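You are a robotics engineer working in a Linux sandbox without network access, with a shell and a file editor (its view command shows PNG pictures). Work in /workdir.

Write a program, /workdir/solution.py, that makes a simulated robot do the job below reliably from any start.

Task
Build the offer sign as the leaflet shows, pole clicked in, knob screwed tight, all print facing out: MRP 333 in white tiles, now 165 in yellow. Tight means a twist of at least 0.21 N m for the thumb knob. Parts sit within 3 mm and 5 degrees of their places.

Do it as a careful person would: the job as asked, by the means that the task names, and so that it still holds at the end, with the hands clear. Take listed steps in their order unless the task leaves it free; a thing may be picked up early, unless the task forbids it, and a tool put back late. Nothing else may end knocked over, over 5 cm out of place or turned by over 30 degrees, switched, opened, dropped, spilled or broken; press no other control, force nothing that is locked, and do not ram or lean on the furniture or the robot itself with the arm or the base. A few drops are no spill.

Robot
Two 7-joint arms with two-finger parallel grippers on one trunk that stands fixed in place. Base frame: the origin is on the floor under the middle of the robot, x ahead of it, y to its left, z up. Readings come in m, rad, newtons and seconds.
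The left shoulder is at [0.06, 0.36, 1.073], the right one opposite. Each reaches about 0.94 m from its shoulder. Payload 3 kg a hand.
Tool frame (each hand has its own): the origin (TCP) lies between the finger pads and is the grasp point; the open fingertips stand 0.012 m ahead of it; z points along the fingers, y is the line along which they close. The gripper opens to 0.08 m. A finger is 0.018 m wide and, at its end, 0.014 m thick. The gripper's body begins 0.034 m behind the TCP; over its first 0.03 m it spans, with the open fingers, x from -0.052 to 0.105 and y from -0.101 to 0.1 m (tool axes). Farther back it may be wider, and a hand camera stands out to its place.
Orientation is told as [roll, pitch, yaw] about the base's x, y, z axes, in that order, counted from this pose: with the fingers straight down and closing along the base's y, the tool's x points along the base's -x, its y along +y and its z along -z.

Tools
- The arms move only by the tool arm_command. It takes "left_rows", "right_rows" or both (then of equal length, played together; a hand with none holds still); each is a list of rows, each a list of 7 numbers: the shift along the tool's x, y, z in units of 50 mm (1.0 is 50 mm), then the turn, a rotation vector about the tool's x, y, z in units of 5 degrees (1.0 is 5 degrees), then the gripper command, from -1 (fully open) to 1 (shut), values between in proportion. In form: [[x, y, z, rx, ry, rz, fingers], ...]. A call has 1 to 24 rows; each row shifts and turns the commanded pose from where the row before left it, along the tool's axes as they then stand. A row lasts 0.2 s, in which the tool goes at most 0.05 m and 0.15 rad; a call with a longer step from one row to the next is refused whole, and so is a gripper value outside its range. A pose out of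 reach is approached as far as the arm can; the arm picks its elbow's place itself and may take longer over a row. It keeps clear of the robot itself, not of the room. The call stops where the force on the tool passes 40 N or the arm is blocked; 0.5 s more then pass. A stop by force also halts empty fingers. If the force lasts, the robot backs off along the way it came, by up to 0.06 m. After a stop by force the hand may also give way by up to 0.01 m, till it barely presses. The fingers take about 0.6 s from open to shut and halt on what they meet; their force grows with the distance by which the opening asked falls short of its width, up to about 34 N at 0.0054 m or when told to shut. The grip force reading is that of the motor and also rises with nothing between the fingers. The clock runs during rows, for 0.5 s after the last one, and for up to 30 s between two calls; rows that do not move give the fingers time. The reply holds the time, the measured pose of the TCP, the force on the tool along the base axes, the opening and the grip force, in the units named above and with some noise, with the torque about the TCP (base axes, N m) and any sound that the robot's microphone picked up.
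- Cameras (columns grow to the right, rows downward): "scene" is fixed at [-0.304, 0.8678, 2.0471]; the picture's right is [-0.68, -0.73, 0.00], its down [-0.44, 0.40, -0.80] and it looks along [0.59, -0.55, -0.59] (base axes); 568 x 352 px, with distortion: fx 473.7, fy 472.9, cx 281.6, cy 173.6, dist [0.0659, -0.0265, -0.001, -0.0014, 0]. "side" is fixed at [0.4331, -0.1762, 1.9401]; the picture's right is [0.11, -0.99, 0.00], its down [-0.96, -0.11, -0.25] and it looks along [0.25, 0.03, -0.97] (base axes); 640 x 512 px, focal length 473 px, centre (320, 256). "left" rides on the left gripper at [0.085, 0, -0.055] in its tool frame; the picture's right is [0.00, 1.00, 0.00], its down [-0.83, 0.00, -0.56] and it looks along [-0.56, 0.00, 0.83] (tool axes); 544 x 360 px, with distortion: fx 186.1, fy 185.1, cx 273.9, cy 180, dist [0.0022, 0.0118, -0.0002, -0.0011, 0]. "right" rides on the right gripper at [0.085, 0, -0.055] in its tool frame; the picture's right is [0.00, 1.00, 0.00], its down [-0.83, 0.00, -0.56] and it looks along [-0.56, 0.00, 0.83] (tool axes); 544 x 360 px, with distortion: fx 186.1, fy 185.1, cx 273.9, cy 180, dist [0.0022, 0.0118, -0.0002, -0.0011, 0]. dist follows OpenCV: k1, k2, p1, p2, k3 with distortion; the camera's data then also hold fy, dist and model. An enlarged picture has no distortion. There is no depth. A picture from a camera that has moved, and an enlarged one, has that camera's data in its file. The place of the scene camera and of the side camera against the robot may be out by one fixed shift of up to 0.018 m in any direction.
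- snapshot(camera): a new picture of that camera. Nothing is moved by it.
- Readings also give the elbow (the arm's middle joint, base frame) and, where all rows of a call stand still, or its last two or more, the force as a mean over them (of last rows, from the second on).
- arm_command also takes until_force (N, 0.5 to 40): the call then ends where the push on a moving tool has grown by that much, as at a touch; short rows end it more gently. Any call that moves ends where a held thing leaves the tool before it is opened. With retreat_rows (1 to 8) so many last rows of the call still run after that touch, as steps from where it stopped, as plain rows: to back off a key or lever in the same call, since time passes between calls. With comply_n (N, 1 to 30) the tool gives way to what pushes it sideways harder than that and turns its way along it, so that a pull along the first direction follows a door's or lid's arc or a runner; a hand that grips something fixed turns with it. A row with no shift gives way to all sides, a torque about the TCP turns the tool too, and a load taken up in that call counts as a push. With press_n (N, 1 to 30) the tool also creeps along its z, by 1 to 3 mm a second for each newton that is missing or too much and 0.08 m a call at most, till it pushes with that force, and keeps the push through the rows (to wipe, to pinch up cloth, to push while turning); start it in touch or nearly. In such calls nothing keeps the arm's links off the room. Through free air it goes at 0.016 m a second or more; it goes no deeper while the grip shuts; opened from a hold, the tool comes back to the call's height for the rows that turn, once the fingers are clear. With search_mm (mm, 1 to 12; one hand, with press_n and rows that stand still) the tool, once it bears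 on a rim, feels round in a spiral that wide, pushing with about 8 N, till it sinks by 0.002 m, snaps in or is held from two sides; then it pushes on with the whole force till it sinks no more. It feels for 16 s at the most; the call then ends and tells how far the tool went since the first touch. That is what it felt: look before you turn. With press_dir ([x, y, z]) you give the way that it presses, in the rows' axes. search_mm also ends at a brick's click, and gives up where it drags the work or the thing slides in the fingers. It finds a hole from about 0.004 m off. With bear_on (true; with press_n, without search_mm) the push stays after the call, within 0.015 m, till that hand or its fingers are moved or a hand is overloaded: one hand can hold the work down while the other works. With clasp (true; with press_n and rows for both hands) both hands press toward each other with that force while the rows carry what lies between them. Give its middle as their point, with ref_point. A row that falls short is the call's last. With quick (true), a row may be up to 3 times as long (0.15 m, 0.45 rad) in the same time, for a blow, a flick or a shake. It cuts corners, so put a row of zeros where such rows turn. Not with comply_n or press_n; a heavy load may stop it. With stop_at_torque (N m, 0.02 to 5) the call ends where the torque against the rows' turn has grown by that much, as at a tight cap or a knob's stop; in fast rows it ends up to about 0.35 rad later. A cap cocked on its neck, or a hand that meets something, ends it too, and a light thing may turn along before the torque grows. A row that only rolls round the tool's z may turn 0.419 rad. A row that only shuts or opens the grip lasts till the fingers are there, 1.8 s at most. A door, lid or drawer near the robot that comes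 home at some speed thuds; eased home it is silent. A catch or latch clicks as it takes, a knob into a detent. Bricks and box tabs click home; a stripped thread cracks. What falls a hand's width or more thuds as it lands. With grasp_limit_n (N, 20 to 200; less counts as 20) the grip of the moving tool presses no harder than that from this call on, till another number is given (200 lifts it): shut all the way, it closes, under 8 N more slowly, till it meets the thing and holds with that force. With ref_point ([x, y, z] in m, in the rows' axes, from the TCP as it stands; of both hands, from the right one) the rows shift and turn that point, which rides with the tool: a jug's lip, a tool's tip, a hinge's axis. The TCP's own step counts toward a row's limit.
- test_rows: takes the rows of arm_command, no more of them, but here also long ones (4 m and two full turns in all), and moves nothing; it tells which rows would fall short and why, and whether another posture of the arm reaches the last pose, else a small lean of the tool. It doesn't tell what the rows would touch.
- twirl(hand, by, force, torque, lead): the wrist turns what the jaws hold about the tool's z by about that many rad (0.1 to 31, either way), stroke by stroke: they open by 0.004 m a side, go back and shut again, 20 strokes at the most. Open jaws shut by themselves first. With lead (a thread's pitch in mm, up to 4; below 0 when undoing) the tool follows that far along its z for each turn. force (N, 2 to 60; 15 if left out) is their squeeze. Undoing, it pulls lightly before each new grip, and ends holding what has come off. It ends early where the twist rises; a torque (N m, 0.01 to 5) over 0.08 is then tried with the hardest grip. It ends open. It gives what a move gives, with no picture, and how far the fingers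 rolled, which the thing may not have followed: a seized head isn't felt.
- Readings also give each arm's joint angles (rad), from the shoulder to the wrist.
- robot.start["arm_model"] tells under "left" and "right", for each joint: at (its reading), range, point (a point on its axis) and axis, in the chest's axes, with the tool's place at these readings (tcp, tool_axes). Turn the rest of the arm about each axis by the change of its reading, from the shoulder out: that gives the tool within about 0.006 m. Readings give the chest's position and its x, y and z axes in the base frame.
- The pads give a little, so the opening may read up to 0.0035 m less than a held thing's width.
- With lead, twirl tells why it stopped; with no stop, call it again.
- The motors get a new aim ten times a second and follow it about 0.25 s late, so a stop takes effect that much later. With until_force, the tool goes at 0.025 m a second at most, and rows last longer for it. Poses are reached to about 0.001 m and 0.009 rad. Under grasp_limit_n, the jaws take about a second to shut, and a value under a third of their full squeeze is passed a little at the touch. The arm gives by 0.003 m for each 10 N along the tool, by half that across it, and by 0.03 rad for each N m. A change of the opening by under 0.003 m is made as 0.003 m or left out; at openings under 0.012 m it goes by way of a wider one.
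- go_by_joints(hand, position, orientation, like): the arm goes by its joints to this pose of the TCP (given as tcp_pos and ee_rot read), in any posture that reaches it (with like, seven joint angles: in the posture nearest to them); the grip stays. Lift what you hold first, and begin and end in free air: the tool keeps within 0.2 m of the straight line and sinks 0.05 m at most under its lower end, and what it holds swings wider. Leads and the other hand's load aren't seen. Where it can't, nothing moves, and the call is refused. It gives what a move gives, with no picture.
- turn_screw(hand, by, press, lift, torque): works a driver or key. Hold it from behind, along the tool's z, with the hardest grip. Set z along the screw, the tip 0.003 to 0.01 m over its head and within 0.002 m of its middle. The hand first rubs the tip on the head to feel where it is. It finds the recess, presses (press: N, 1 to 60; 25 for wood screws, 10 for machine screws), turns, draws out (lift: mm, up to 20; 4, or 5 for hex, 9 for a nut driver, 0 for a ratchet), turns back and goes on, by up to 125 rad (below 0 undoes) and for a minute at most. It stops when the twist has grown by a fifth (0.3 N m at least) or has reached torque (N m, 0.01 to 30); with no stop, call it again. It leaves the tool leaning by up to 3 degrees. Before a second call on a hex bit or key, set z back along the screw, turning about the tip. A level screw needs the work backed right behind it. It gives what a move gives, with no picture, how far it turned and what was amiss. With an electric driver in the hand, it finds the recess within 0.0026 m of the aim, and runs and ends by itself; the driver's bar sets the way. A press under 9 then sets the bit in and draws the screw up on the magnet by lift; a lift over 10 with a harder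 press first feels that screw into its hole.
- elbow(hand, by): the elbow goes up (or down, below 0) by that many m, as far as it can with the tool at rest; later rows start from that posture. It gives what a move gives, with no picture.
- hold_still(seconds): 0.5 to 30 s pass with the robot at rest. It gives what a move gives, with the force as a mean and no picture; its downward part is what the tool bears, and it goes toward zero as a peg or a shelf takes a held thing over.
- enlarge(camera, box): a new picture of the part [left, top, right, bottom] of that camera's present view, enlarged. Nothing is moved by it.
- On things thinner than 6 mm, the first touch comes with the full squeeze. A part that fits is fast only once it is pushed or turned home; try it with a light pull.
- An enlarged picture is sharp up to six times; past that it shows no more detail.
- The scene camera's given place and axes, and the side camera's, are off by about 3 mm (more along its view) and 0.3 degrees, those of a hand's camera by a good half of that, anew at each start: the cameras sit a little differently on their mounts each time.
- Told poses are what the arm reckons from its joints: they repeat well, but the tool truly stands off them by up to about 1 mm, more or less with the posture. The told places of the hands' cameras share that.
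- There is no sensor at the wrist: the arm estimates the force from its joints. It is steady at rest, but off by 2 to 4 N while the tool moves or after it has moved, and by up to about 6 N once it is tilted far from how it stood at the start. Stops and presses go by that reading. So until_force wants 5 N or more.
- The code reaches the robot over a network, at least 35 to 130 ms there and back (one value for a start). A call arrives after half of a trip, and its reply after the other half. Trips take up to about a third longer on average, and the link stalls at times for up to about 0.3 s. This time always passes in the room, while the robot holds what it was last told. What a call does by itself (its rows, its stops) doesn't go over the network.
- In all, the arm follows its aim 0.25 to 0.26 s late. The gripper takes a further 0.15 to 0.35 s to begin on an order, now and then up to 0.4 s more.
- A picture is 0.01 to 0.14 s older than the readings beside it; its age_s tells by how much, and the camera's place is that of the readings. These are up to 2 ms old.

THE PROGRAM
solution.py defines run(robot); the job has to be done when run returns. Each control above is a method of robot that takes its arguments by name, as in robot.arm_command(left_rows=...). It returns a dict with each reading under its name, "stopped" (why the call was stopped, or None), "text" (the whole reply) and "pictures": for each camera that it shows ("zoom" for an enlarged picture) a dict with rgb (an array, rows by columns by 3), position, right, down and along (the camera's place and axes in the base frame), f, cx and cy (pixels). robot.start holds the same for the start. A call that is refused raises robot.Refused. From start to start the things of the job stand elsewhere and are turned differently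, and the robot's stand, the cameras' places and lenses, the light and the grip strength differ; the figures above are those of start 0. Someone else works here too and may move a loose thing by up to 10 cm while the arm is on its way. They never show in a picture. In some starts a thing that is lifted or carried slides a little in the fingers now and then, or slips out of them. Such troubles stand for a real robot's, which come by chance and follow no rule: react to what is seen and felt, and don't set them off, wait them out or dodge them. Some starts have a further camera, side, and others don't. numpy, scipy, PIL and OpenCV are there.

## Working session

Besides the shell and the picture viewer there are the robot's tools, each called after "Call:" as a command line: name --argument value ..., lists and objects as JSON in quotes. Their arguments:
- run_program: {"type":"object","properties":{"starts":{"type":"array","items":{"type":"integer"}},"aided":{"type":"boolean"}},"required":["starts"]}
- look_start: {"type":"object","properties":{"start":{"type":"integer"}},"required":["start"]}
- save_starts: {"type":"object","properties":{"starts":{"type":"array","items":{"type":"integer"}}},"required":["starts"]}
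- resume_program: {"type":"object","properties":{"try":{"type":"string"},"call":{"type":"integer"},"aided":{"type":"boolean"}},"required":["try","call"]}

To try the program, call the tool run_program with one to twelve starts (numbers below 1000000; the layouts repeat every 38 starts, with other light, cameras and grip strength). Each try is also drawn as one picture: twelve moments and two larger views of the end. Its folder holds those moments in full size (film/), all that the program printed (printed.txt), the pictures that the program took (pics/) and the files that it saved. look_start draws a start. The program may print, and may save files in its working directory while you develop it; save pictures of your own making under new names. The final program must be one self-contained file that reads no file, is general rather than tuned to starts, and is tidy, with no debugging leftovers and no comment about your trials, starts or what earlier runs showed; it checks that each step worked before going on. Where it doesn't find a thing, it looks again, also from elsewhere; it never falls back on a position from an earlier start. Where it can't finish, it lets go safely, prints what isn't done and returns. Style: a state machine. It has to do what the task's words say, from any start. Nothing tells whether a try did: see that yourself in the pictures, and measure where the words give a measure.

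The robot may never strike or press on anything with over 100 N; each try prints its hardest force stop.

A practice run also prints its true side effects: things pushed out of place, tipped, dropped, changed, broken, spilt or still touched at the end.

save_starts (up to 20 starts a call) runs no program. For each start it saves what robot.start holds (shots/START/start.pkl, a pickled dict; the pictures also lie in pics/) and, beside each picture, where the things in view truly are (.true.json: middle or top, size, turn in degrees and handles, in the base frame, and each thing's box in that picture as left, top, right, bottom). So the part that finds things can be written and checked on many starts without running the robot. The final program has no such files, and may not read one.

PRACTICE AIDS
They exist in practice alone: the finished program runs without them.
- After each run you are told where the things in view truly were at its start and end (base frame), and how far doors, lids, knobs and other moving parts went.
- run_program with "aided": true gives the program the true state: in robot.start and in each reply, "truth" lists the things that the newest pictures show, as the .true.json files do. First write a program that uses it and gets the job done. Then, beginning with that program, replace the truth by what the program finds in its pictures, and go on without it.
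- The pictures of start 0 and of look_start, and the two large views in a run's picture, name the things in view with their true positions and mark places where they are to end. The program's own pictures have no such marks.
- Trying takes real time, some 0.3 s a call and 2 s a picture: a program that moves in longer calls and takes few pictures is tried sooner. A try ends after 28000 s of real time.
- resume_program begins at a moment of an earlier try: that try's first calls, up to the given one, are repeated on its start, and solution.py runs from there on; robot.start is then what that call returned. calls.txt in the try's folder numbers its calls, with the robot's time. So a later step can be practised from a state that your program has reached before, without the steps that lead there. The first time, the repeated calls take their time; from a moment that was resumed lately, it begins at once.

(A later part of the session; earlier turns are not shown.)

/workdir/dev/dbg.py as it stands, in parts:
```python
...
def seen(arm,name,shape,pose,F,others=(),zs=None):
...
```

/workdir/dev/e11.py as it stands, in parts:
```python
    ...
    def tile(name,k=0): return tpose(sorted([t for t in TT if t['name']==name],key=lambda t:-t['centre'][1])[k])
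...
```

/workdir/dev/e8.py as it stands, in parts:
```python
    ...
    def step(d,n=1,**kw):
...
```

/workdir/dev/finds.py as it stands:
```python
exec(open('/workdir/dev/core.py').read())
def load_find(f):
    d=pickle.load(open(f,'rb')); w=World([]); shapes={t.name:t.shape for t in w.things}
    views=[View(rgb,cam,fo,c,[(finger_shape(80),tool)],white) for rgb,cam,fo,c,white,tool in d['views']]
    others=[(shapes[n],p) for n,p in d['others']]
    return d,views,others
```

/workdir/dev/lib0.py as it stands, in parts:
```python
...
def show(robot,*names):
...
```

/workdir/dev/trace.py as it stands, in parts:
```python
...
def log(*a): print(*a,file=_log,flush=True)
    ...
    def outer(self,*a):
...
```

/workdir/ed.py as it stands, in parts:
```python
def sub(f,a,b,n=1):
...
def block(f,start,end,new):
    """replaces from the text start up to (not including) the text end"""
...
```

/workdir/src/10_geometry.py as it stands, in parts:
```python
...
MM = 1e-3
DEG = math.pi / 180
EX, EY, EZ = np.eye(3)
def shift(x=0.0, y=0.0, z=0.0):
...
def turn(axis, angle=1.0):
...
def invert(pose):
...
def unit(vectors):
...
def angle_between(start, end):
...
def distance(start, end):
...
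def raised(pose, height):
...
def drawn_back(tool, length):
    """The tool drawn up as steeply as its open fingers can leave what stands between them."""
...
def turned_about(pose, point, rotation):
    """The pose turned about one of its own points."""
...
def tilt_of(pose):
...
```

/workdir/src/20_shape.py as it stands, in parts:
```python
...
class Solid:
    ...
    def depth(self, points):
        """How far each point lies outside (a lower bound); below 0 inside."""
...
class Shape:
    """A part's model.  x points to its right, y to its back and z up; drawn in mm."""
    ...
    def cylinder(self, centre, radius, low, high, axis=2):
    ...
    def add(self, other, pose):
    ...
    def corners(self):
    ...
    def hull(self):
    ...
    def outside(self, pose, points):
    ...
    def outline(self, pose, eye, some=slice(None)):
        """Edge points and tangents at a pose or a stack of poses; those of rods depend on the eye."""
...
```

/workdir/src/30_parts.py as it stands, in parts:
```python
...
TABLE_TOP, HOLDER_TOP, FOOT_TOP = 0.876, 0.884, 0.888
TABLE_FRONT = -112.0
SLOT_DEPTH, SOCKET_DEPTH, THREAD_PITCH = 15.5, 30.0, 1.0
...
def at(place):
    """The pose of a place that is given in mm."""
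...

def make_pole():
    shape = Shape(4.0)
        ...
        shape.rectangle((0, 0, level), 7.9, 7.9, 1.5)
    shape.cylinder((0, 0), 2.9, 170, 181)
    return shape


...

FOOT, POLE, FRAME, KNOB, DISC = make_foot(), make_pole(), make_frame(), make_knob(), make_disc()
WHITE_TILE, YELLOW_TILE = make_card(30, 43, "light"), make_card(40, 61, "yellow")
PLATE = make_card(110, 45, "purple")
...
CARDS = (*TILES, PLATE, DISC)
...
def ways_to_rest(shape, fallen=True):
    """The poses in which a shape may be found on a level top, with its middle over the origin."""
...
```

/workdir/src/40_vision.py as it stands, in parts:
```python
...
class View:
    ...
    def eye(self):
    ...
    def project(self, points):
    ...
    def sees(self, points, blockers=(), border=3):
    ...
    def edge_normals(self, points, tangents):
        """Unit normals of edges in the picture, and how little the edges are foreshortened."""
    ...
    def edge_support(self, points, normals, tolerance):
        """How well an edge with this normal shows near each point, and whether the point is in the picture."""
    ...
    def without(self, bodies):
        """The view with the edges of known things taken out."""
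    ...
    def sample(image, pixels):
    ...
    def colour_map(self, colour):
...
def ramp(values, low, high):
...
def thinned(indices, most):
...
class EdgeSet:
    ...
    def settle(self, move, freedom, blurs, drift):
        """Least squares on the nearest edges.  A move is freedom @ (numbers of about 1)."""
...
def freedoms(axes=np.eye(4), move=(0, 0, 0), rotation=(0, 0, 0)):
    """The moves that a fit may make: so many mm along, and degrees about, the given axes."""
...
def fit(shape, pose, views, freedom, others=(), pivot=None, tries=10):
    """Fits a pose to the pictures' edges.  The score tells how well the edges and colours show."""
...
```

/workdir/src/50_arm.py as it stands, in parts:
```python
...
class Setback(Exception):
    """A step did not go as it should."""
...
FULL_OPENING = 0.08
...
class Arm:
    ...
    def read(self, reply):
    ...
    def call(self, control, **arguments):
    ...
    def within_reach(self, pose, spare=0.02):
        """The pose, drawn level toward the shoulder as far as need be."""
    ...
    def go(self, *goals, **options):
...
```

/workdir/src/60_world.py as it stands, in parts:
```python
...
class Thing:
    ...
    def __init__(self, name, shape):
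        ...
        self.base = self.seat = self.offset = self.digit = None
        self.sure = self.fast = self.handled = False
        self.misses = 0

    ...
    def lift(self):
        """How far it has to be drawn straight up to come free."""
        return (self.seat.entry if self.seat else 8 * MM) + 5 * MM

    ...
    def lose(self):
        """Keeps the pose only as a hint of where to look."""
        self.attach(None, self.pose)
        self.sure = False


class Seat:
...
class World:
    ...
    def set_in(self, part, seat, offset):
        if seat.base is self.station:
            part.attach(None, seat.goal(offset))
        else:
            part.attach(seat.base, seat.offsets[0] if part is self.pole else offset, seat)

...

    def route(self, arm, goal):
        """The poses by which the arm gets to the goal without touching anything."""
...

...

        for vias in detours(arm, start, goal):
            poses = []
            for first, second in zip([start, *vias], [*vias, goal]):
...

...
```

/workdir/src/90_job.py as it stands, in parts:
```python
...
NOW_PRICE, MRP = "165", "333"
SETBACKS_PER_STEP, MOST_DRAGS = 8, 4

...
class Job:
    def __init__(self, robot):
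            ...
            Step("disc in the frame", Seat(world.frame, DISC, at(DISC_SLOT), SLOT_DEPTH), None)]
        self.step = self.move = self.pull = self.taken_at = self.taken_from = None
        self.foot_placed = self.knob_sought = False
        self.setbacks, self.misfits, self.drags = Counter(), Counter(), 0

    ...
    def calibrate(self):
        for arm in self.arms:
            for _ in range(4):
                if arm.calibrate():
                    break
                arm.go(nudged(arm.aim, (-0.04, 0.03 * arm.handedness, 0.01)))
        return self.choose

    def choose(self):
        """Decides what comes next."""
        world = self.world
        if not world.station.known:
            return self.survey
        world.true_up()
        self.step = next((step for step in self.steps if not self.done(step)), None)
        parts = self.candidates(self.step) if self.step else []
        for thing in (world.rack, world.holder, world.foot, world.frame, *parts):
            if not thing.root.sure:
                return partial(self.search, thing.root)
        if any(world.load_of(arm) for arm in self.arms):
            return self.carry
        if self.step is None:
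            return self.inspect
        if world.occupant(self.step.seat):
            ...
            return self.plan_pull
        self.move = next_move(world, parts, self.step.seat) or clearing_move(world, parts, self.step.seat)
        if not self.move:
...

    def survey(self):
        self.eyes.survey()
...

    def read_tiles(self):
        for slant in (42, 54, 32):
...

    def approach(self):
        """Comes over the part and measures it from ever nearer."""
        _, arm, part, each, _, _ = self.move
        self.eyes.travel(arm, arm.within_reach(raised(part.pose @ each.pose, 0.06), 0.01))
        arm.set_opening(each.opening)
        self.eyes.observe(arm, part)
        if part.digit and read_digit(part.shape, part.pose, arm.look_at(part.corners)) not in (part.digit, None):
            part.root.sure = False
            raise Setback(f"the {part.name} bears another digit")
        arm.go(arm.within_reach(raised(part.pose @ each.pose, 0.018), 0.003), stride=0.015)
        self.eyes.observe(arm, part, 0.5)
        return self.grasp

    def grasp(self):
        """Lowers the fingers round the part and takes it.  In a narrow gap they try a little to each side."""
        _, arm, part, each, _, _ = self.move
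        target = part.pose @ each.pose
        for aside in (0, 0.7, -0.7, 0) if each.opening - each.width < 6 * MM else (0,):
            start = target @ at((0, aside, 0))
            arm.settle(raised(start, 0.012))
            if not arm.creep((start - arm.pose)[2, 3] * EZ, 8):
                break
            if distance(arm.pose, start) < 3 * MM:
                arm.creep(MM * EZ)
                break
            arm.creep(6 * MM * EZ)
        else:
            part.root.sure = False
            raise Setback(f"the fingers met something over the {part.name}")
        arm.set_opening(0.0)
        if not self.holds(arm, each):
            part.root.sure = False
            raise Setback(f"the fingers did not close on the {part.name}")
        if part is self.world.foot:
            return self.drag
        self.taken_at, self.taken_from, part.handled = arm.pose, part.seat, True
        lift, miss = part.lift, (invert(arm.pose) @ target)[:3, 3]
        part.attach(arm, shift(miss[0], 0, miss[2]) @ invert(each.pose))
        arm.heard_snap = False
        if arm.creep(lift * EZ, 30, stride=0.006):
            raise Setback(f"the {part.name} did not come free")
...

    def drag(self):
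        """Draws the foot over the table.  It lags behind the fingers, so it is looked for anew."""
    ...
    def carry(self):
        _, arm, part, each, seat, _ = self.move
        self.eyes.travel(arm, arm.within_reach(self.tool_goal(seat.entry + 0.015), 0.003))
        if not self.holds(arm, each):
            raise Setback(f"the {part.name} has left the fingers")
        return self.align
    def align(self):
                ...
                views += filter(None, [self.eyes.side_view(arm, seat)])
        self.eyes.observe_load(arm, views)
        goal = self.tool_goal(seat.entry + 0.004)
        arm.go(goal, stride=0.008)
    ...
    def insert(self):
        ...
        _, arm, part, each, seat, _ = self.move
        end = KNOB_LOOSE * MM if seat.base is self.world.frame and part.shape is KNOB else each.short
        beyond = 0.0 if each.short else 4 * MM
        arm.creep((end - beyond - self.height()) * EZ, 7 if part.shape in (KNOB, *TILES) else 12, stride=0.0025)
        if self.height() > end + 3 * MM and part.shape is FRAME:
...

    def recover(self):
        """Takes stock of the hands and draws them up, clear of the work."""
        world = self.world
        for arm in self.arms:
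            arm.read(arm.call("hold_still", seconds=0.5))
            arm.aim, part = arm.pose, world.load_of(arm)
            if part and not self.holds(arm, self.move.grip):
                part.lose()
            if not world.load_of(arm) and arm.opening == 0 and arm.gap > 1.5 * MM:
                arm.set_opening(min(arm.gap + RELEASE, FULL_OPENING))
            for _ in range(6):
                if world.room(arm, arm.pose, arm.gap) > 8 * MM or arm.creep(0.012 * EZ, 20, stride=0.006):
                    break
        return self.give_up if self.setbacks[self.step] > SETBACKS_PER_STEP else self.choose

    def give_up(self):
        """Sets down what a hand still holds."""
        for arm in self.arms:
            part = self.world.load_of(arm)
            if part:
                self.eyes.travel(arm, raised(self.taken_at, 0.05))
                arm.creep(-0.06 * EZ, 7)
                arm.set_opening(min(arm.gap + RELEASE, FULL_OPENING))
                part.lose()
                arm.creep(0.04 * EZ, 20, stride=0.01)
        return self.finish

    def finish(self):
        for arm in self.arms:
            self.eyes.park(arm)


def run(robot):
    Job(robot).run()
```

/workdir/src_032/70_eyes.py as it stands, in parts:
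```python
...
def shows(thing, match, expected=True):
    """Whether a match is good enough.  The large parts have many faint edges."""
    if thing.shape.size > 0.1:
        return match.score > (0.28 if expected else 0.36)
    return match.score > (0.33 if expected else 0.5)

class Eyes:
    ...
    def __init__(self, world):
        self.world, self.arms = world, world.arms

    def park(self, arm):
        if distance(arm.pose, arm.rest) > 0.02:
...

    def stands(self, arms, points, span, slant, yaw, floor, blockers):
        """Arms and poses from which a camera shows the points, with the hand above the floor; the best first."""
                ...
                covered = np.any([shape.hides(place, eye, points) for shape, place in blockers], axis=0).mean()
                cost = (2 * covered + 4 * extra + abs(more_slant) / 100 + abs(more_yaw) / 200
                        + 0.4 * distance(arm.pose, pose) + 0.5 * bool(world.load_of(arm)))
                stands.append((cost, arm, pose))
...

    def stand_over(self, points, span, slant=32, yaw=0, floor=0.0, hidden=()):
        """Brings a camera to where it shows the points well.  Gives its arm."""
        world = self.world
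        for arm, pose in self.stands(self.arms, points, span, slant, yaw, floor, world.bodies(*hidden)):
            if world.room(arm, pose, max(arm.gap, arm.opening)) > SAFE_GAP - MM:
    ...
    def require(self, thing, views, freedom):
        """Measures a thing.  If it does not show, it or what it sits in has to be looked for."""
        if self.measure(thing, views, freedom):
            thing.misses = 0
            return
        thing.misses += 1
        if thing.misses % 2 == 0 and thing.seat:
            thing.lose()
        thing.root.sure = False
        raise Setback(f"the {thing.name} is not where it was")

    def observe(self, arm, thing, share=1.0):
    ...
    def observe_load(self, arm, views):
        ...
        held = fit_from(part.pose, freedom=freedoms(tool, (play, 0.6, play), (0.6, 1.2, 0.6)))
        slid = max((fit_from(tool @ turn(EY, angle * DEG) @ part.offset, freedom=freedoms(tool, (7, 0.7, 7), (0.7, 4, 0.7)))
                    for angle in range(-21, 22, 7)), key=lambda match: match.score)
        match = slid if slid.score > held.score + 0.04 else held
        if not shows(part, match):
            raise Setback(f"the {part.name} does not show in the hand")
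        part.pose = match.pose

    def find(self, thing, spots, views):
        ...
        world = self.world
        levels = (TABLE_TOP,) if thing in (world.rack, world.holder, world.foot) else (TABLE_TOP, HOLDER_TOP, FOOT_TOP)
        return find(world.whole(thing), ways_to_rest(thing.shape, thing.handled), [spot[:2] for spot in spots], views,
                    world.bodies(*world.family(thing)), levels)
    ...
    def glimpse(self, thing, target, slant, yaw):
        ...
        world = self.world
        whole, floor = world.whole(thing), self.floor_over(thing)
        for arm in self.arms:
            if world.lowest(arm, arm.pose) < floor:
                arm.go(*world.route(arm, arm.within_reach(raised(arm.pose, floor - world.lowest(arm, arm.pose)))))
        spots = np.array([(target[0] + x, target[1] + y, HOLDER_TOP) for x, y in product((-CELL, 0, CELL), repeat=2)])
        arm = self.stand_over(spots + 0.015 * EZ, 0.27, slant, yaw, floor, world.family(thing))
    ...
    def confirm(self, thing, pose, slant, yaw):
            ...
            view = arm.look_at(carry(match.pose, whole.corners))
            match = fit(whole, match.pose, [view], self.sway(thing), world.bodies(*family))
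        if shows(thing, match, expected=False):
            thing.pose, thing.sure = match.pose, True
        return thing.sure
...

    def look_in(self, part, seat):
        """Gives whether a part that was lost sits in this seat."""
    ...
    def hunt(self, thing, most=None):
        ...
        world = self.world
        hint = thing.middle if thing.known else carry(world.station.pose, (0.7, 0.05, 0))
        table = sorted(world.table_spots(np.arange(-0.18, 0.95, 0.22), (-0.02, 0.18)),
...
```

View /workdir/v/a.png

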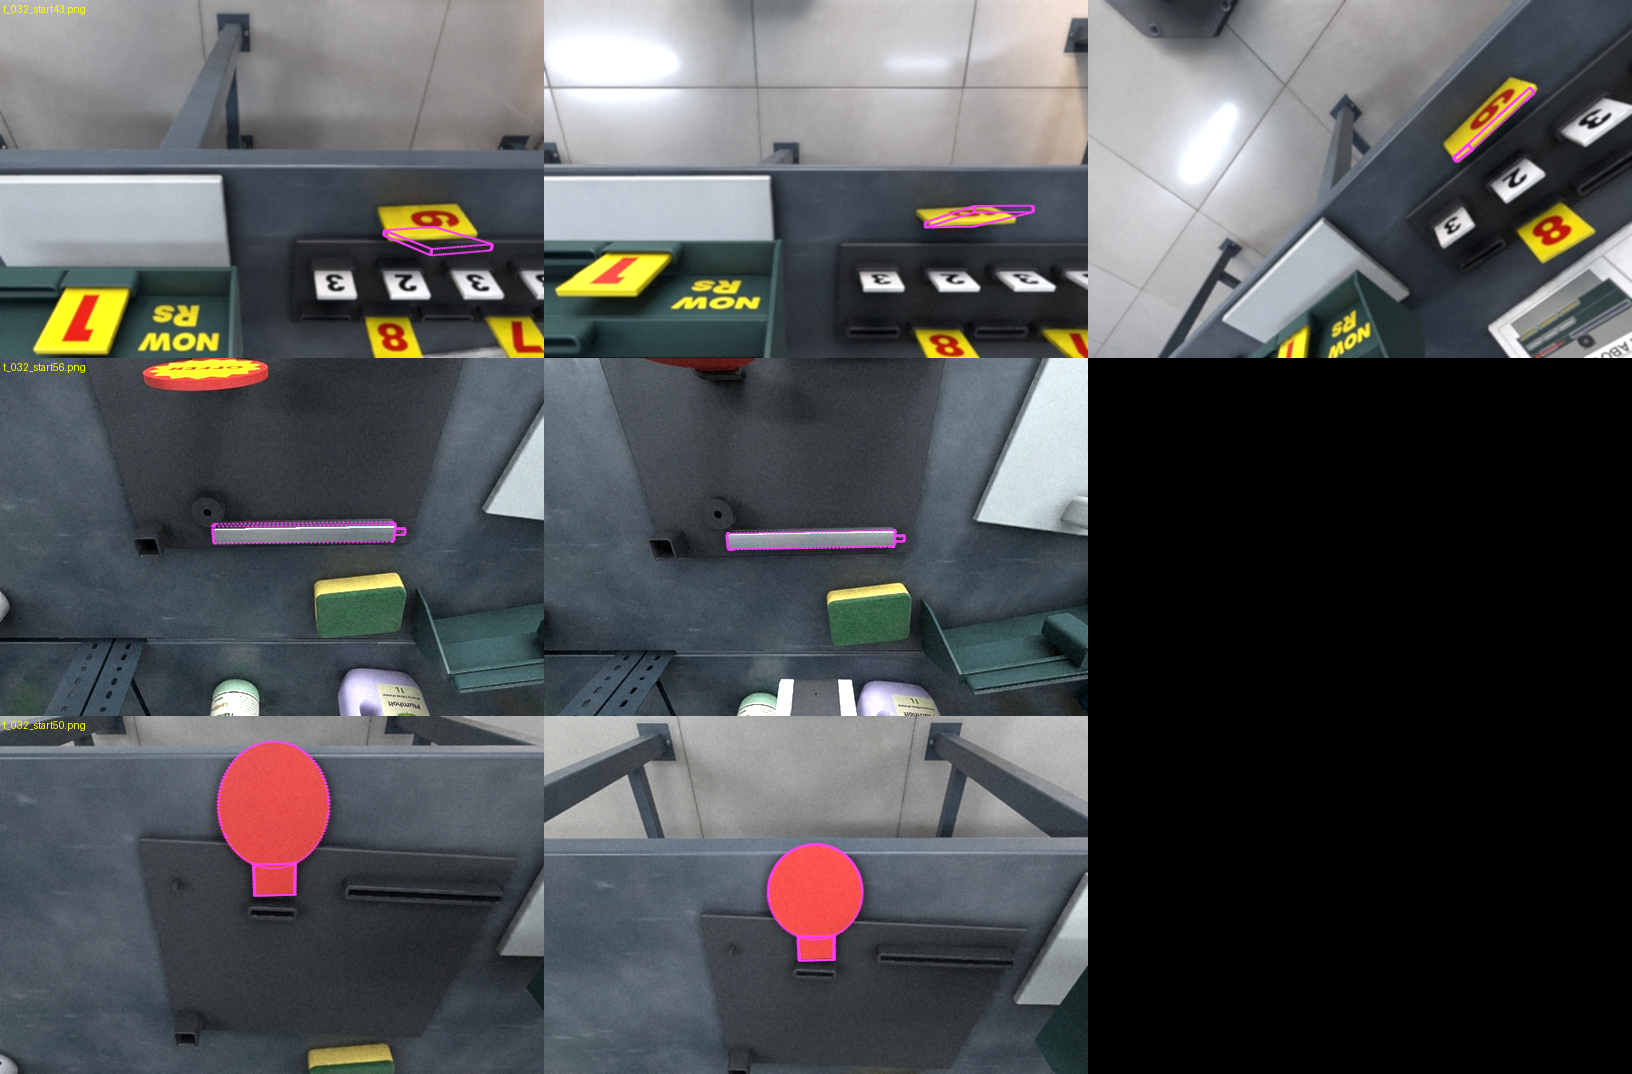

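```bash
cd /workdir && cat > src/43_fallen.py <<'E'


# ---------------------------------------------------------------------------
# A part that has fallen may lie in any attitude.  It is sought in several views at once.
# ---------------------------------------------------------------------------

LEVELS = (TABLE_TOP, HOLDER_TOP, FOOT_TOP)
# Where the print is on the front of a card: half its width, its lower end and its upper end, in mm.
PRINTS = {WHITE_TILE: (7, 19, 39), YELLOW_TILE: (12, 21, 56), PLATE: (46, 26, 34), DISC: (30, 25, 85)}


def colour_support(shape, view, points):
    """How much the picture has any of the shape's colours at the points."""
    row, column, inside = view.cells(points)
    return np.max([view.colour_map(colour) for colour in shape.skin], axis=0)[row, column] * inside


def glance(shape, poses, views, blur):
    """Quick scores for a stack of poses: edges within blur, and the shape's colours within them but not beyond."""
    some, edges, colours = thinned(np.arange(len(shape.points)), 48), 0.0, 0.0
    middles = poses[:, :3, :3] @ shape.middle + poses[:, :3, 3]
    for view in views:
        points, tangents = shape.outline(poses, view.eye, some)
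        normals, weights = view.edge_normals(points, tangents)
        tolerance = blur * view.focal / np.median(view.project(middles)[1])
        edges += (view.edge_support(points, normals, tolerance)[0] * weights).sum(axis=1) / (weights.sum(axis=1) + 12)
        if shape.skin:
            inward = unit(middles[:, None] - points[:, ::2]) * (2 * MM + blur / 2)
            within, beyond = (colour_support(shape, view, points[:, ::2] + way * inward).mean(axis=1) for way in (1, -1))
            colours += np.maximum(within - 0.7 * beyond, 0)
    return (edges / len(views) + 0.1) * (0.1 + colours / len(views))


def posed(shape, middles, attitudes):
    poses = np.tile(np.eye(4), (len(middles), 1, 1))
    poses[:, :3, :3], poses[:, :3, 3] = attitudes, middles - attitudes @ shape.middle
    return poses


def scatter(shape, centre, span, views, chance, count=30000):
    """Random poses round a point, resting or tumbled; more of them where the shape's colours show."""
    rests = chance.choice(np.array(ways_to_rest(shape))[:, :3, :3], 1000)
    rests = Rotation.from_rotvec(chance.normal(0, (0.05, 0.05, 1), (1000, 3))).as_matrix() @ rests
    attitudes = np.vstack([rests, Rotation.random(2000, chance).as_matrix()])
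    heights = chance.choice(LEVELS, 3000) - ((shape.corners - shape.middle) @ attitudes[:, 2].T).min(axis=0)
    heights += chance.exponential(0.04, 3000) * (chance.uniform(size=3000) < 0.25)
    picks = chance.integers(3000, size=12 * count)
    middles = np.c_[centre[:2] + chance.uniform(-span, span, (len(picks), 2)), heights[picks]]
    odds = chance.uniform(size=len(picks))
    if shape.skin:
        ring = shape.size / 2 * np.array([EX, EY, -EX, -EY, 0 * EZ])
        odds *= 0.05 + np.mean([colour_support(shape, view, middles + ring[:, None]).max(axis=0) for view in views], axis=0)
    best = np.argsort(-odds)[:count]
    return posed(shape, middles[best], attitudes[picks[best]])


def breed(shape, poses, views, others, chance):
    """Varies the best distinct poses in ever smaller steps.  Gives the last ones, the best first."""
    for blur, keep in zip(np.array([9, 8, 7, 5, 4, 3, 2, 1.5, 1]) * MM, (600, 400, 300, 200, 150, 100, 70, 50, 40)):
        scores = np.concatenate([glance(shape, chunk, views, blur) for chunk in np.array_split(poses, 10)])
        poses = poses[np.argsort(-scores)[:12 * keep]]
        middles = poses[:, :3, :3] @ shape.middle + poses[:, :3, 3]
        cells = np.c_[middles, abs(poses[:, :3, 1:3]).reshape(-1, 6) * shape.size] // (3 * blur)
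        kept = np.sort(np.unique(cells, axis=0, return_index=True)[1])
        kept = kept[np.all([other.outside(place, middles[kept]) for other, place in others], axis=0)][:keep]
        if blur == MM or not len(kept):
            return poses[kept]
        steps = (chance.normal(0, blur, (24, len(kept), 6)) * np.linspace(0, 1, 24)[:, None, None]).reshape(-1, 6)
        kept = np.tile(kept, 24)
        turns = Rotation.from_rotvec(steps[:, 3:] / min(shape.size, 0.05)).as_matrix()
        poses = posed(shape, middles[kept] + steps[:, :3], turns @ poses[kept, :3, :3])


def tumble(shape, centre, span, views, others):
    """The best matches for a shape in any attitude round a point.  The edges of the other things do not count."""
    chance, views = np.random.default_rng(0), [view.without(others) for view in views]
    tried, matches = [], []
    for pose in breed(shape, scatter(shape, centre, span, views, chance), views, others, chance):
        if shape in (POLE, KNOB) and tilt_of(pose) > 10 * DEG:
            pose = pose @ turn(EZ, math.atan2(-pose[2, 0], pose[2, 1]))
        if len(tried) < 6 and all(shape.hull.depth(carry(invert(each) @ pose, shape.corners)).max() > 5 * MM for each in tried):
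            tried.append(pose)
            freedom = freedoms(pose, (2, 2, 2), (4, 4, 0 if shape in (POLE, KNOB) else 4))
            matches.append(fit(shape, oriented(shape, pose, views, others), views, freedom, others, tries=4))
    return sorted(matches, key=lambda match: -match.score * glance(shape, match.pose[None], views, 2 * MM)[0])


def laid_flat(shape, pose):
    """The pose set down squarely on a level top, if it is all but that."""
    axis = pose[:3, np.argmax(abs(pose[2, :3]))]
    flat = turned_about(pose, shape.middle, np.cross(axis * np.sign(axis[2]), EZ))
    flat = raised(flat, min(np.array(LEVELS) - carry(flat, shape.corners)[:, 2].min(), key=abs))
    return flat if np.abs(carry(flat, shape.corners) - carry(pose, shape.corners)).max() < 2.5 * MM else pose


def ink_on_face(shape, pose, view, others):
    """Points of the card's face that the view shows, and how much each differs from the ground."""
    sight = unit(carry(invert(pose), view.eye) - shape.middle)
    right, _, top = shape.corners.max(axis=0)
    spots = np.array([(x, 0.0, z) for x, z in product(np.arange(-right, right, 1.5 * MM), np.arange(0, top, 1.5 * MM))])
    spots = spots[np.all([~shape.outside(np.eye(4), spots + 3 * MM * way) for way in (EX, EZ, -EX, -EZ)], axis=0)]
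    spots = spots + 2 * MM * np.sign(sight[1]) * EY
    spots = spots[view.sees(carry(pose, spots), others) & (abs(sight[1]) > 0.3)]
    if len(spots) < 60:
        return spots[:0], np.zeros(0)
    shade = np.log(view.sample(view.rgb[..., 1], view.project(carry(pose, spots))[0]) + 6.0)
    return spots, ramp(abs(shade - np.median(shade)), 0.35, 0.6)


def oriented(shape, pose, views, others):
    """The pose of a card, turned over or upside down if its print shows that it lies so."""
    if shape not in CARDS:
        return pose
    spots, ink = (np.concatenate(column) for column in zip(*(ink_on_face(shape, pose, view, others) for view in views)))
    half, low, high = np.array(PRINTS[shape]) * MM
    flips = [turned_about(np.eye(4), shape.middle, axis * math.pi) for axis in (0 * EZ, EZ, EX, EY)][:2 if shape is DISC else 4]
    scores = []
    for flip in flips:
        x, y, z = carry(flip, spots).T
        scores.append(np.sum((ink - 0.15) * ((y < 0) & (abs(x) < half) & (z > low) & (z < high))))
    scores[0] += 6
    return pose @ flips[np.argmax(scores)]
E
python3 dev/tum0.py 2>&1 | cut -c1-130; python3 mont.py v/a.png 1 0.7 v/t_032_start43.png
```

```text
032_start43 3 [array([0.45, 0.12, 1.13]), array([0.54, 0.12, 1.17]), array([0.5 , 0.2 , 1.14])] 6s {'name': 'yellow number six til
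  0.52 [ 0.26 -0.53  0.94] y [ 1.    0.05 -0.01] z [-0.05  1.   -0.  ]
032_start56 2 [array([ 0.57, -0.21,  1.19]), array([ 0.66, -0.18,  1.16])] 4s {'name': 'sign pole', 'centre': [0.738, -0.174, 0.89
  0.69 [ 0.06 -1.1  -0.09] y [ 0.01 -0.02  1.  ] z [-0.03  1.    0.02]
  0.67 [  0.01 -11.68   0.57] y [-0.    0.01  1.  ] z [ 0.01 -1.    0.01]
  0.67 [  0.15 -11.49   0.23] y [0.   0.01 1.  ] z [ 0.01 -1.    0.01]
  0.65 [ -0.21 -11.44   1.  ] y [0.   0.02 1.  ] z [ 0.01 -1.    0.02]
  0.65 [ -0.29 -11.95   1.19] y [0.   0.01 1.  ] z [ 0.01 -1.    0.01]
  0.64 [ -0.18 -11.35   0.89] y [0.01 0.03 1.  ] z [ 0.01 -1.    0.03]
032_start50 2 [array([ 0.58, -0.25,  1.13]), array([ 0.52, -0.25,  1.13])] 6s {'name': 'offer disc', 'centre': [0.659, -0.253, 0.8
  0.61 [-0.76  0.53  2.05] y [-0.16  0.    0.99] z [-0.99 -0.02 -0.16]
  0.61 [-0.73  0.54  1.85] y [-0.17 -0.    0.99] z [-0.99 -0.02 -0.17]
  0.61 [-0.6   0.57  1.36] y [-0.17  0.01  0.99] z [-0.98 -0.02 -0.17]
  0.61 [-0.7   0.57  1.66] y [-0.17  0.01  0.98] z [-0.98 -0.02 -0.17]
  0.61 [-0.63  0.54  1.55] y [-0.16  0.01  0.99] z [-0.99 -0.02 -0.16]
  0.56 [-1.43  0.5   4.49] y [-0.34 -0.03  0.94] z [-0.94 -0.02 -0.34]
```

View /workdir/v/a.png

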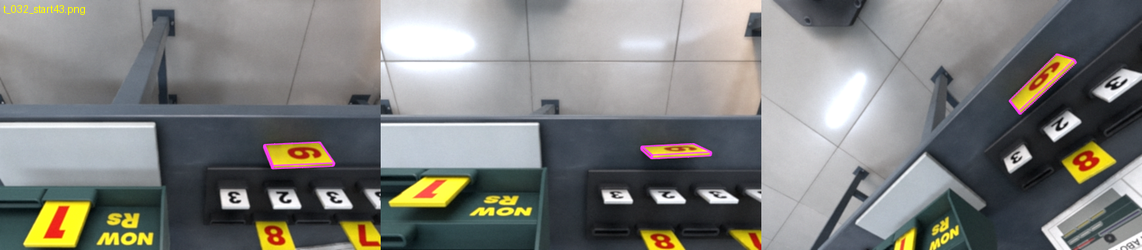

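```bash
cd /workdir && python3 - <<'E'
from ed import *
f='src/43_fallen.py'
block(f,'def scatter','def breed','''def scatter(shape, centre, span, views, chance):
    """Random poses round a point, resting on a side or tumbled; more of them where the shape's colours show."""
    hull = ConvexHull(shape.corners)
    first, second, third = np.moveaxis(shape.corners[hull.simplices], 1, 0)
    areas = np.linalg.norm(np.cross(second - first, third - first), axis=1)
    downs = unit(chance.choice(hull.equations[:, :3], 1200, p=areas / areas.sum()) + chance.normal(0, 0.03, (1200, 3)))
    rests = Rotation.from_rotvec(unit(np.cross(downs, -EZ)) * np.arccos(-downs[:, 2:]))
    rests = Rotation.from_rotvec(np.outer(chance.uniform(-math.pi, math.pi, 1200), EZ)) * rests
    attitudes = np.vstack([rests.as_matrix(), Rotation.random(1800, chance).as_matrix()])
    heights = chance.choice(LEVELS, 3000) - ((shape.corners - shape.middle) @ attitudes[:, 2].T).min(axis=0)
    heights += chance.exponential(0.05, 3000) * (chance.uniform(size=3000) < 0.25)
    picks = chance.integers(3000, size=300000)
    middles = np.c_[centre[:2] + chance.uniform(-span, span, (len(picks), 2)), heights[picks]]
    odds = chance.uniform(size=len(picks))
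    if shape.skin:
        ring = shape.size / 2 * np.array([EX, EY, -EX, -EY, 0 * EZ])
        odds *= 0.05 + np.mean([colour_support(shape, view, middles + ring[:, None]).max(axis=0) for view in views], axis=0)
    best = np.argsort(-odds)[:30000]
    return posed(shape, middles[best], attitudes[picks[best]])


def varied(shape, middles, attitudes, count, blur, chance):
    """So many poses for each one given, of which the first is the same and the last lie about blur away."""
    steps = (chance.normal(0, blur, (count, len(middles), 6)) * np.linspace(0, 1, count)[:, None, None]).reshape(-1, 6)
    turns = Rotation.from_rotvec(steps[:, 3:] / min(shape.size, 0.05)).as_matrix()
    return posed(shape, np.tile(middles, (count, 1)) + steps[:, :3], turns @ np.tile(attitudes, (count, 1, 1)))


''')
block(f,'        steps = (chance.normal(0, blur, (24','def laid_flat','''        poses = varied(shape, middles[kept], poses[kept, :3, :3], 24, blur, chance)


def tumble(shape, poses, views, others, chance):
    """The best matches that grow out of the poses.  The edges of the other things do not count."""
    views, tried, matches = [view.without(others) for view in views], [], []
    for pose in breed(shape, poses, views, others, chance):
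        if shape in (POLE, KNOB) and tilt_of(pose) > 10 * DEG:
            pose = pose @ turn(EZ, math.atan2(-pose[2, 0], pose[2, 1]))
        if len(tried) < 6 and all(shape.hull.depth(carry(invert(each) @ pose, shape.corners)).max() > 5 * MM for each in tried):
            tried.append(pose)
            matches.append(fit(shape, oriented(shape, pose, views, others), views, slack(shape, pose), others, tries=4))
    return sorted(matches, key=lambda match: -match.score * glance(shape, match.pose[None], views, 2 * MM)[0])


def slack(shape, pose):
    return freedoms(pose, (2, 2, 2), (4, 4, 0 if shape in (POLE, KNOB) else 4))


''')
sub(f,'''    """The pose of a card, turned over or upside down if its print shows that it lies so."""
    if shape not in CARDS:
''','''    """The pose, turned over or end for end if a card's print or the pole's stud shows that it lies so."""
    if shape is POLE:
        ends = [pose, turned_about(pose, (0, 0, 85 * MM), pose[:3, 0] * math.pi)]
        scores = [fit(STUD, end, views, freedoms(move=(1, 1, 1)), [(POLE, end), *others], tries=2).score for end in ends]
        return ends[scores[1] > scores[0] + 0.1]
    if shape not in CARDS:
''')
sub(f,'return ends[scores[1] > scores[0] + 0.1]','return ends[1] if scores[1] > scores[0] + 0.1 else pose')
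sub(f,'''    scores[0] += 6
    return pose @ flips[np.argmax(scores)]''','''    return pose @ flips[np.argmax(scores)] if max(scores) > scores[0] + 6 else pose''')
f='src/30_parts.py'
sub(f,'''    shape.cylinder((0, 0), 2.9, 170, 181)
    return shape
''','''    return shape.add(STUD, np.eye(4))
''')
sub(f,'def make_pole():','''def make_stud():
    shape = Shape(1.2)
    shape.cylinder((0, 0), 2.9, 170, 181)
    return shape


def make_pole():''')
sub(f,'FOOT, POLE, FRAME, KNOB, DISC =','STUD = make_stud()\nFOOT, POLE, FRAME, KNOB, DISC =')

f='src/60_world.py'
sub(f,'self.sure = self.fast = self.handled = False','self.sure = self.fast = self.fallen = False')
sub(f,'(self.seat.entry if self.seat else 8 * MM) + 5 * MM','(self.seat.entry if self.seat else SLOT_DEPTH * MM if self.shape in CARDS else 8 * MM) + 5 * MM')
sub(f,'''        self.attach(None, self.pose)
        self.sure = False
''','''        self.attach(None, self.pose)
        self.sure, self.fallen = False, True
''')
sub(f,'''            part.attach(None, seat.goal(offset))
''','''            part.attach(None, seat.goal(offset))
            part.fallen = True
''')
sub(f,'''        for vias in detours(arm, start, goal):
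''','''        for vias in sorted(detours(arm, start, goal), key=partial(self.overhang, arm, [start, goal])):
''')
sub(f,'''    def route(self''','''    def overhang(self, arm, ends, vias):
        """By how many steps of 20 mm a way takes the arm's load nearer to the table's edge than need be."""
        load = self.load_of(arm)
        if not load:
            return 0
        backs = [carry(invert(self.station.pose) @ pose @ load.offset, load.shape.middle)[1] / MM for pose in ends + vias]
        return round(max(min(TABLE_FRONT + 70, *backs[:2]) - min(backs), 0) / 20)

    def route(self''')

f='src/70_eyes.py'
sub(f,'def stands(self, arms, points, span, slant, yaw, floor, blockers):','def stands(self, arms, points, span, slant, yaw, floor, blockers, seen=()):')
sub(f,'''                cost = (2 * covered + 4 * extra + abs(more_slant) / 100 + abs(more_yaw) / 200
''','''                alike = sum(np.linalg.norm(unit(view.eye - target) - unit(eye - target)) < 0.35 for view in seen)
                cost = (2 * covered + alike + 4 * extra + abs(more_slant) / 100 + abs(more_yaw) / 200
''')
sub(f,'''floor=0.0, hidden=()):
        """Brings a camera to where it shows the points well.  Gives its arm."""''','''floor=0.0, hidden=(), seen=()):
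        """Brings a camera to where it shows the points well, and otherwise than the views seen.  Gives its arm."""''')
sub(f,'floor, world.bodies(*hidden)):','floor, world.bodies(*hidden), seen):')
sub(f,'''        if self.measure(thing, views, freedom):
            thing.misses = 0
            return
        thing.misses += 1
        if thing.misses % 2 == 0 and thing.seat:
            thing.lose()
        thing.root.sure = False
        raise Setback(f"the {thing.name} is not where it was")
''','''        if not self.measure(thing, views, freedom):
            thing.misses += 1
            if thing.misses % 2 == 0 and thing.seat:
                thing.lose()
            thing.root.sure = False
            raise Setback(f"the {thing.name} is not where it was")
        thing.misses = 0
        if thing.fallen and thing.shape in CARDS:
            pose = oriented(thing.shape, thing.pose, views, self.world.bodies(thing))
            if angle_between(pose, thing.pose) > 1:
                thing.attach(None, pose)
                raise Setback(f"the {thing.name} is the other way round")
''')
sub(f,'''        slid = max((fit_from(tool @ turn(EY, angle * DEG) @ part.offset, freedom=freedoms(tool, (7, 0.7, 7), (0.7, 4, 0.7)))
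                    for angle in range(-21, 22, 7)), key=lambda match: match.score)
        match = slid if slid.score > held.score + 0.04 else held
        if not shows(part, match):
            raise Setback(f"the {part.name} does not show in the hand")
        part.pose = match.pose
''','''        for most in (21, 84):
            slid = max((fit_from(tool @ turn(EY, angle * DEG) @ part.offset, freedom=freedoms(tool, (7, 0.7, 7), (0.7, 4, 0.7)))
                        for angle in range(-most, most + 1, 7)), key=lambda match: match.score)
            match = slid if slid.score > held.score + 0.04 else held
            if match.score > 0.45:
                break
        if not shows(part, match):
            raise Setback(f"the {part.name} does not show in the hand")
        part.pose = match.pose
''')
sub(f,'(TABLE_TOP,) if thing in (world.rack, world.holder, world.foot) else (TABLE_TOP, HOLDER_TOP, FOOT_TOP)','(TABLE_TOP,) if thing in (world.rack, world.holder, world.foot) else LEVELS')
sub(f,'ways_to_rest(thing.shape, thing.handled)','ways_to_rest(thing.shape, thing.fallen)')
sub(f,'''        whole, floor = world.whole(thing), self.floor_over(thing)
        for arm in self.arms:
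            if world.lowest(arm, arm.pose) < floor:
                arm.go(*world.route(arm, arm.within_reach(raised(arm.pose, floor - world.lowest(arm, arm.pose)))))
''','''        whole, floor = world.whole(thing), self.floor_over(thing)
''')
sub(f,'''            match = fit(whole, match.pose, [view], self.sway(thing), world.bodies(*family))
        if shows(thing, match, expected=False):
''','''            pose = oriented(thing.shape, match.pose, [view], world.bodies(*family))
            match = fit(whole, pose, [view], self.sway(thing), world.bodies(*family))
        if shows(thing, match, expected=False):
''')
sub(f,'''    def look_in(self''','''    def views_round(self, thing, points, span, margin):
        """Views of the points from up to three sides."""
        views = []
        for slant, yaw in ((14, 0), (38, 45), (38, -45)):
            with suppress(NoWay):
                arm = self.stand_over(points, span, slant, yaw, self.floor_over(thing), [thing], views)
                views.append(arm.look_at(points, margin))
        return views

    def look_round(self, part, target):
        """Gives whether a fallen part is found round a point: first from afar, then closely where it seems to be."""
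        shape, others, chance = part.shape, self.world.bodies(part), self.chance
        area = np.array([(target[0] + x, target[1] + y, HOLDER_TOP + 0.015) for x, y in product((-0.1, 0, 0.1), repeat=2)])
        views, tried = self.views_round(part, area, 0.3, 0.06 + shape.size / 3), []
        for rough in tumble(shape, scatter(shape, target, 0.18, views, chance), views, others, chance) if views else ():
            middle = carry(rough.pose, shape.middle)
            if rough.score > 1.3 * HINT and len(tried) < 2 and all(np.linalg.norm(middle - each) > 0.03 for each in tried):
                tried.append(middle)
                close = self.views_round(part, carry(rough.pose, shape.corners), 0.13 + 0.7 * shape.size, 0.025) or views
                poses = varied(shape, middle[None], rough.pose[None, :3, :3], 12000, 15 * MM, chance)
                for pose, score in tumble(shape, poses, close, others, chance)[:1]:
                    match = fit(shape, pose, close, slack(shape, pose) / 2, others)
                    if score > 2 * HINT and shows(part, match, expected=False):
                        part.pose, part.sure = laid_flat(shape, match.pose), True
                        return True
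        return False

    def look_in(self''')
block(f,'        hint = thing.middle if thing.known','    def read_tiles','''        for arm in self.arms:
            lack = self.floor_over(thing) - world.lowest(arm, arm.pose)
            if lack > 0:
                with suppress(NoWay):
                    arm.go(*world.route(arm, arm.within_reach(raised(arm.pose, lack))))
        hint = thing.middle if thing.known else carry(world.station.pose, (0.7, 0.05, 0))
        by_nearness = partial(sorted, key=lambda spot: np.linalg.norm(spot - hint))
        table = by_nearness(world.table_spots(np.arange(-0.18, 0.95, 0.22), (-0.02, 0.18)))
        sides = ((30, 0), (10, 0), (26, 45), (26, -45))
        looks = [(self.look_for, hint, *side) for side in sides if thing.known]
        if thing.fallen:
            areas = by_nearness(world.table_spots(np.arange(-0.2, 0.9, 0.26), [0.04]))
            looks = [(self.look_round, hint), *looks[:2], *((self.look_round, area) for area in areas)]
        looks += [(self.look_for, spot, *side) for spots in (table[:5], table[5:]) for side in sides for spot in spots]
        return any(look(thing, *where) for look, *where in looks[:most])

''')
sub(f,'''        self.world, self.arms = world, world.arms
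''','''        self.world, self.arms = world, world.arms
        self.chance = np.random.default_rng(0)
''')
sub(f,'(0.33 if expected else 0.5)','(0.33 if expected else 0.42 if thing.shape is KNOB and not thing.fallen else 0.5)')
sub(f,'''    if thing.shape.size > 0.1:
        return match.score > (0.28 if expected else 0.36)
    return match.score > (0.33 if expected else 0.42 if thing.shape is KNOB and not thing.fallen else 0.5)''','''    if thing.shape.size > 0.1:
        return match.score > (0.28 if expected else 0.36)
    return match.score > (0.33 if expected else 0.5 if thing.fallen else 0.42)''')

f='src/90_job.py'
sub(f,'SETBACKS_PER_STEP, MOST_DRAGS = 8, 4','SETBACKS_PER_STEP, MOVES_PER_STEP, MOST_DRAGS = 12, 20, 4')
sub(f,'self.step = self.move = self.pull = self.taken_at = self.taken_from = None','self.step = self.move = self.pull = self.trying = self.taken_at = self.taken_from = None')
sub(f,'self.setbacks, self.misfits, self.drags = Counter(), Counter(), 0','self.setbacks, self.moves, self.misfits, self.drags = Counter(), Counter(), Counter(), 0')
sub(f,'''        world = self.world
        if not world.station.known:
''','''        world, self.trying = self.world, None
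        if not world.station.known:
''')
sub(f,'''        if any(world.load_of(arm) for arm in self.arms):
            return self.carry
''','''        if any(world.load_of(arm) for arm in self.arms):
            self.replan()
            return self.carry
''')
block(f,'        self.move = next_move(world, parts, self.step.seat) or','    def survey','''        return self.plan_move

    def plan_move(self):
        """Plans for a fallen part first."""
        world, seat, parts = self.world, self.step.seat, self.candidates(self.step)
        parts = [part for part in parts if part.fallen] or parts
        self.moves[self.step] += 1
        if self.moves[self.step] > MOVES_PER_STEP:
            return self.give_up
        self.move = next_move(world, parts, seat) or clearing_move(world, parts, seat)
        if not self.move:
            parts[0].root.sure = False
            raise Setback(f"no hand can bring the {parts[0].name} to its place")
        return self.approach

    def replan(self):
        """Plans anew for the part in the hand, as it now sits there.  Gives whether it goes to another place."""
        move = self.move
        if move.part.shape is self.step.seat.shape:
            self.move = next_move(self.world, [move.part], self.step.seat) or move
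        before, after = (each.seat.goal(each.offset) for each in (move, self.move))
        return distance(before, after) > 5 * MM or angle_between(before, after) > 5 * DEG

''')
block(f,'    def approach(self)','    def drag(self)','''    def approach(self):
        """Comes over the part and measures it from ever nearer."""
        _, arm, part, each, _, _ = self.move
        self.trying = part.pose @ each.pose
        self.eyes.travel(arm, arm.within_reach(drawn_back(part.pose @ each.pose, 0.06), 0.01))
        arm.set_opening(each.opening)
        self.eyes.observe(arm, part)
        if part.digit and not part.fallen:
            if read_digit(part.shape, part.pose, arm.look_at(part.corners)) not in (part.digit, None):
                part.root.sure = False
                raise Setback(f"the {part.name} bears another digit")
        arm.go(arm.within_reach(drawn_back(part.pose @ each.pose, 0.018), 0.003), stride=0.015)
        self.eyes.observe(arm, part, 0.5)
        return self.grasp

    def lower_fingers(self, arm, end, feel):
        """Lowers the open fingers to a pose, or to a touch just short of it.  Gives whether they got there."""
        start = drawn_back(end, 0.012 + feel)
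        arm.settle(start)
        down = unit((end - start)[:3, 3])
        if not arm.creep(down * (down @ (end - arm.pose)[:3, 3]), 8, stride=0.002 if feel else 0.004):
            return True
        there = distance(arm.pose, end) < 3 * MM + feel / 3
        if not (there and feel):
            arm.creep(-down * (MM if there else 6 * MM))
        return there

    def grasp(self):
        """Lowers the fingers round the part and takes it.  In a narrow gap they try a little to each side."""
        _, arm, part, each, _, _ = self.move
        target = part.pose @ each.pose
        asides = (0, 0.7, -0.7, 0) if each.opening - each.width < 6 * MM else (0,)
        if not any(self.lower_fingers(arm, drawn_back(target @ at((0, aside, 0)), -each.feel), each.feel) for aside in asides):
            part.root.sure = False
            raise Setback(f"the fingers met something over the {part.name}")
        arm.grip = each
        arm.set_opening(0.0)
        if not arm.holds():
            part.root.sure = False
            raise Setback(f"the fingers did not close on the {part.name}")
        if part is self.world.foot:
            return self.drag
        self.taken_at, self.taken_from = arm.pose, part.seat
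        lift, miss = part.lift, (invert(arm.pose) @ target)[:3, 3]
        part.attach(arm, shift(miss[0], 0, miss[2]) @ invert(each.pose))
        arm.heard_snap = False
        if arm.creep(lift * EZ, 30, stride=0.006):
            raise Setback(f"the {part.name} did not come free")
        return self.carry

''')
sub(f,'''        _, arm, part, each, seat, _ = self.move
        self.eyes.travel(arm, arm.within_reach(self.tool_goal(seat.entry + 0.015), 0.003))
        if not self.holds(arm, each):
''','''        _, arm, part, _, seat, _ = self.move
        self.trying = self.tool_goal(0.0)
        self.eyes.travel(arm, arm.within_reach(self.tool_goal(seat.entry + 0.015), 0.003))
        if not arm.holds():
''')
sub(f,'''        self.eyes.observe_load(arm, views)
''','''        before = part.corners
        self.eyes.observe_load(arm, views)
        if np.abs(part.corners - before).max() > 5 * MM and self.replan():
            return self.carry
''')
sub(f,'''        end = KNOB_LOOSE * MM if seat.base is self.world.frame and part.shape is KNOB else each.short
        beyond = 0.0 if each.short else 4 * MM
''','''        short = min(each.short, seat.entry)
        end = KNOB_LOOSE * MM if seat.base is self.world.frame and part.shape is KNOB else short
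        beyond = 0.0 if short else 4 * MM
''')
block(f,'    def recover(self)','\n\ndef run(robot)','''    def recover(self):
        """Takes stock of the hands and draws them up, clear of the work."""
        world = self.world
        for arm in self.arms:
            arm.read(arm.call("hold_still", seconds=0.5))
            arm.aim, part = arm.pose, world.load_of(arm)
            if part and not arm.holds():
                self.write_off(part)
            if not world.load_of(arm) and arm.opening == 0 and arm.gap > 1.5 * MM:
                arm.set_opening(min(arm.gap + RELEASE, FULL_OPENING))
            for _ in range(6):
                if world.room(arm, arm.pose, arm.gap) > 8 * MM or arm.creep(0.012 * EZ, 20, stride=0.006):
                    break
        if self.trying is not None:
            self.move.arm.failures.append(self.trying)
        return self.give_up if self.setbacks[self.step] > SETBACKS_PER_STEP else self.choose

    def write_off(self, part):
        """A part that has left the fingers is taken to lie on the table, a little way back."""
        back = (self.taken_at - part.base.pose)[:3, 3]
        x, y, _ = part.middle + unit(back) * min(np.linalg.norm(back), 0.06)
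        part.lose()
        part.pose, self.trying = shift(x, y, TABLE_TOP) @ ways_to_rest(part.shape)[0], self.taken_at

    def give_up(self):
        """Sets down what a hand still holds, if it can where it was taken."""
        for arm in self.arms:
            part = self.world.load_of(arm)
            if part:
                with suppress(Setback):
                    self.eyes.travel(arm, raised(self.taken_at, 0.05))
                if arm.creep((TABLE_TOP - arm.pose[2, 3]) * EZ, 7):
                    arm.set_opening(min(arm.gap + RELEASE, FULL_OPENING))
                    part.lose()
                    arm.creep(0.04 * EZ, 20, stride=0.01)
        return self.finish

    def finish(self):
        """Takes the hands clear of the work."""
        for arm in self.arms:
            try:
                self.eyes.park(arm)
            except Setback:
                arm.creep(0.06 * EZ, 20, stride=0.01)
''')
E
python3 build.py && python3 dev/names.py; grep -n "holds" src/*.py
```

```text
2527 lines
unused side in finger_marks
unused grain in gradients
unused grad_x in edge_map
unused grad_y in edge_map
unused points in exposure
unused rough in find
unused level in find
unused blurs in fit
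unused ring in scatter
unused grip in follow
unused side in calibrate
unused forearm in room
unused top in detours
unused back in detours
unused chance in detours
unused base in store_stops
unused others in table_stops
unused gaps in table_stops
unused grips in next_move
unused kinds in next_move
unused band in survey
unused taken in candidates
src/20_shape.py:124:        """Radius of a ball about the middle that holds the shape."""
src/50_arm.py:68:        """The wrist's two joints: the one on the tool's axis, and the one that the forearm holds."""
src/50_arm.py:204:    def holds(self):
src/90_job.py:215:        if not arm.holds():
src/90_job.py:240:        """The pose of the tool that holds the part so far above the end of its seat."""
src/90_job.py:248:        if not arm.holds():
src/90_job.py:399:            if part and not arm.holds():
src/90_job.py:418:        """Sets down what a hand still holds, if it can where it was taken."""
```

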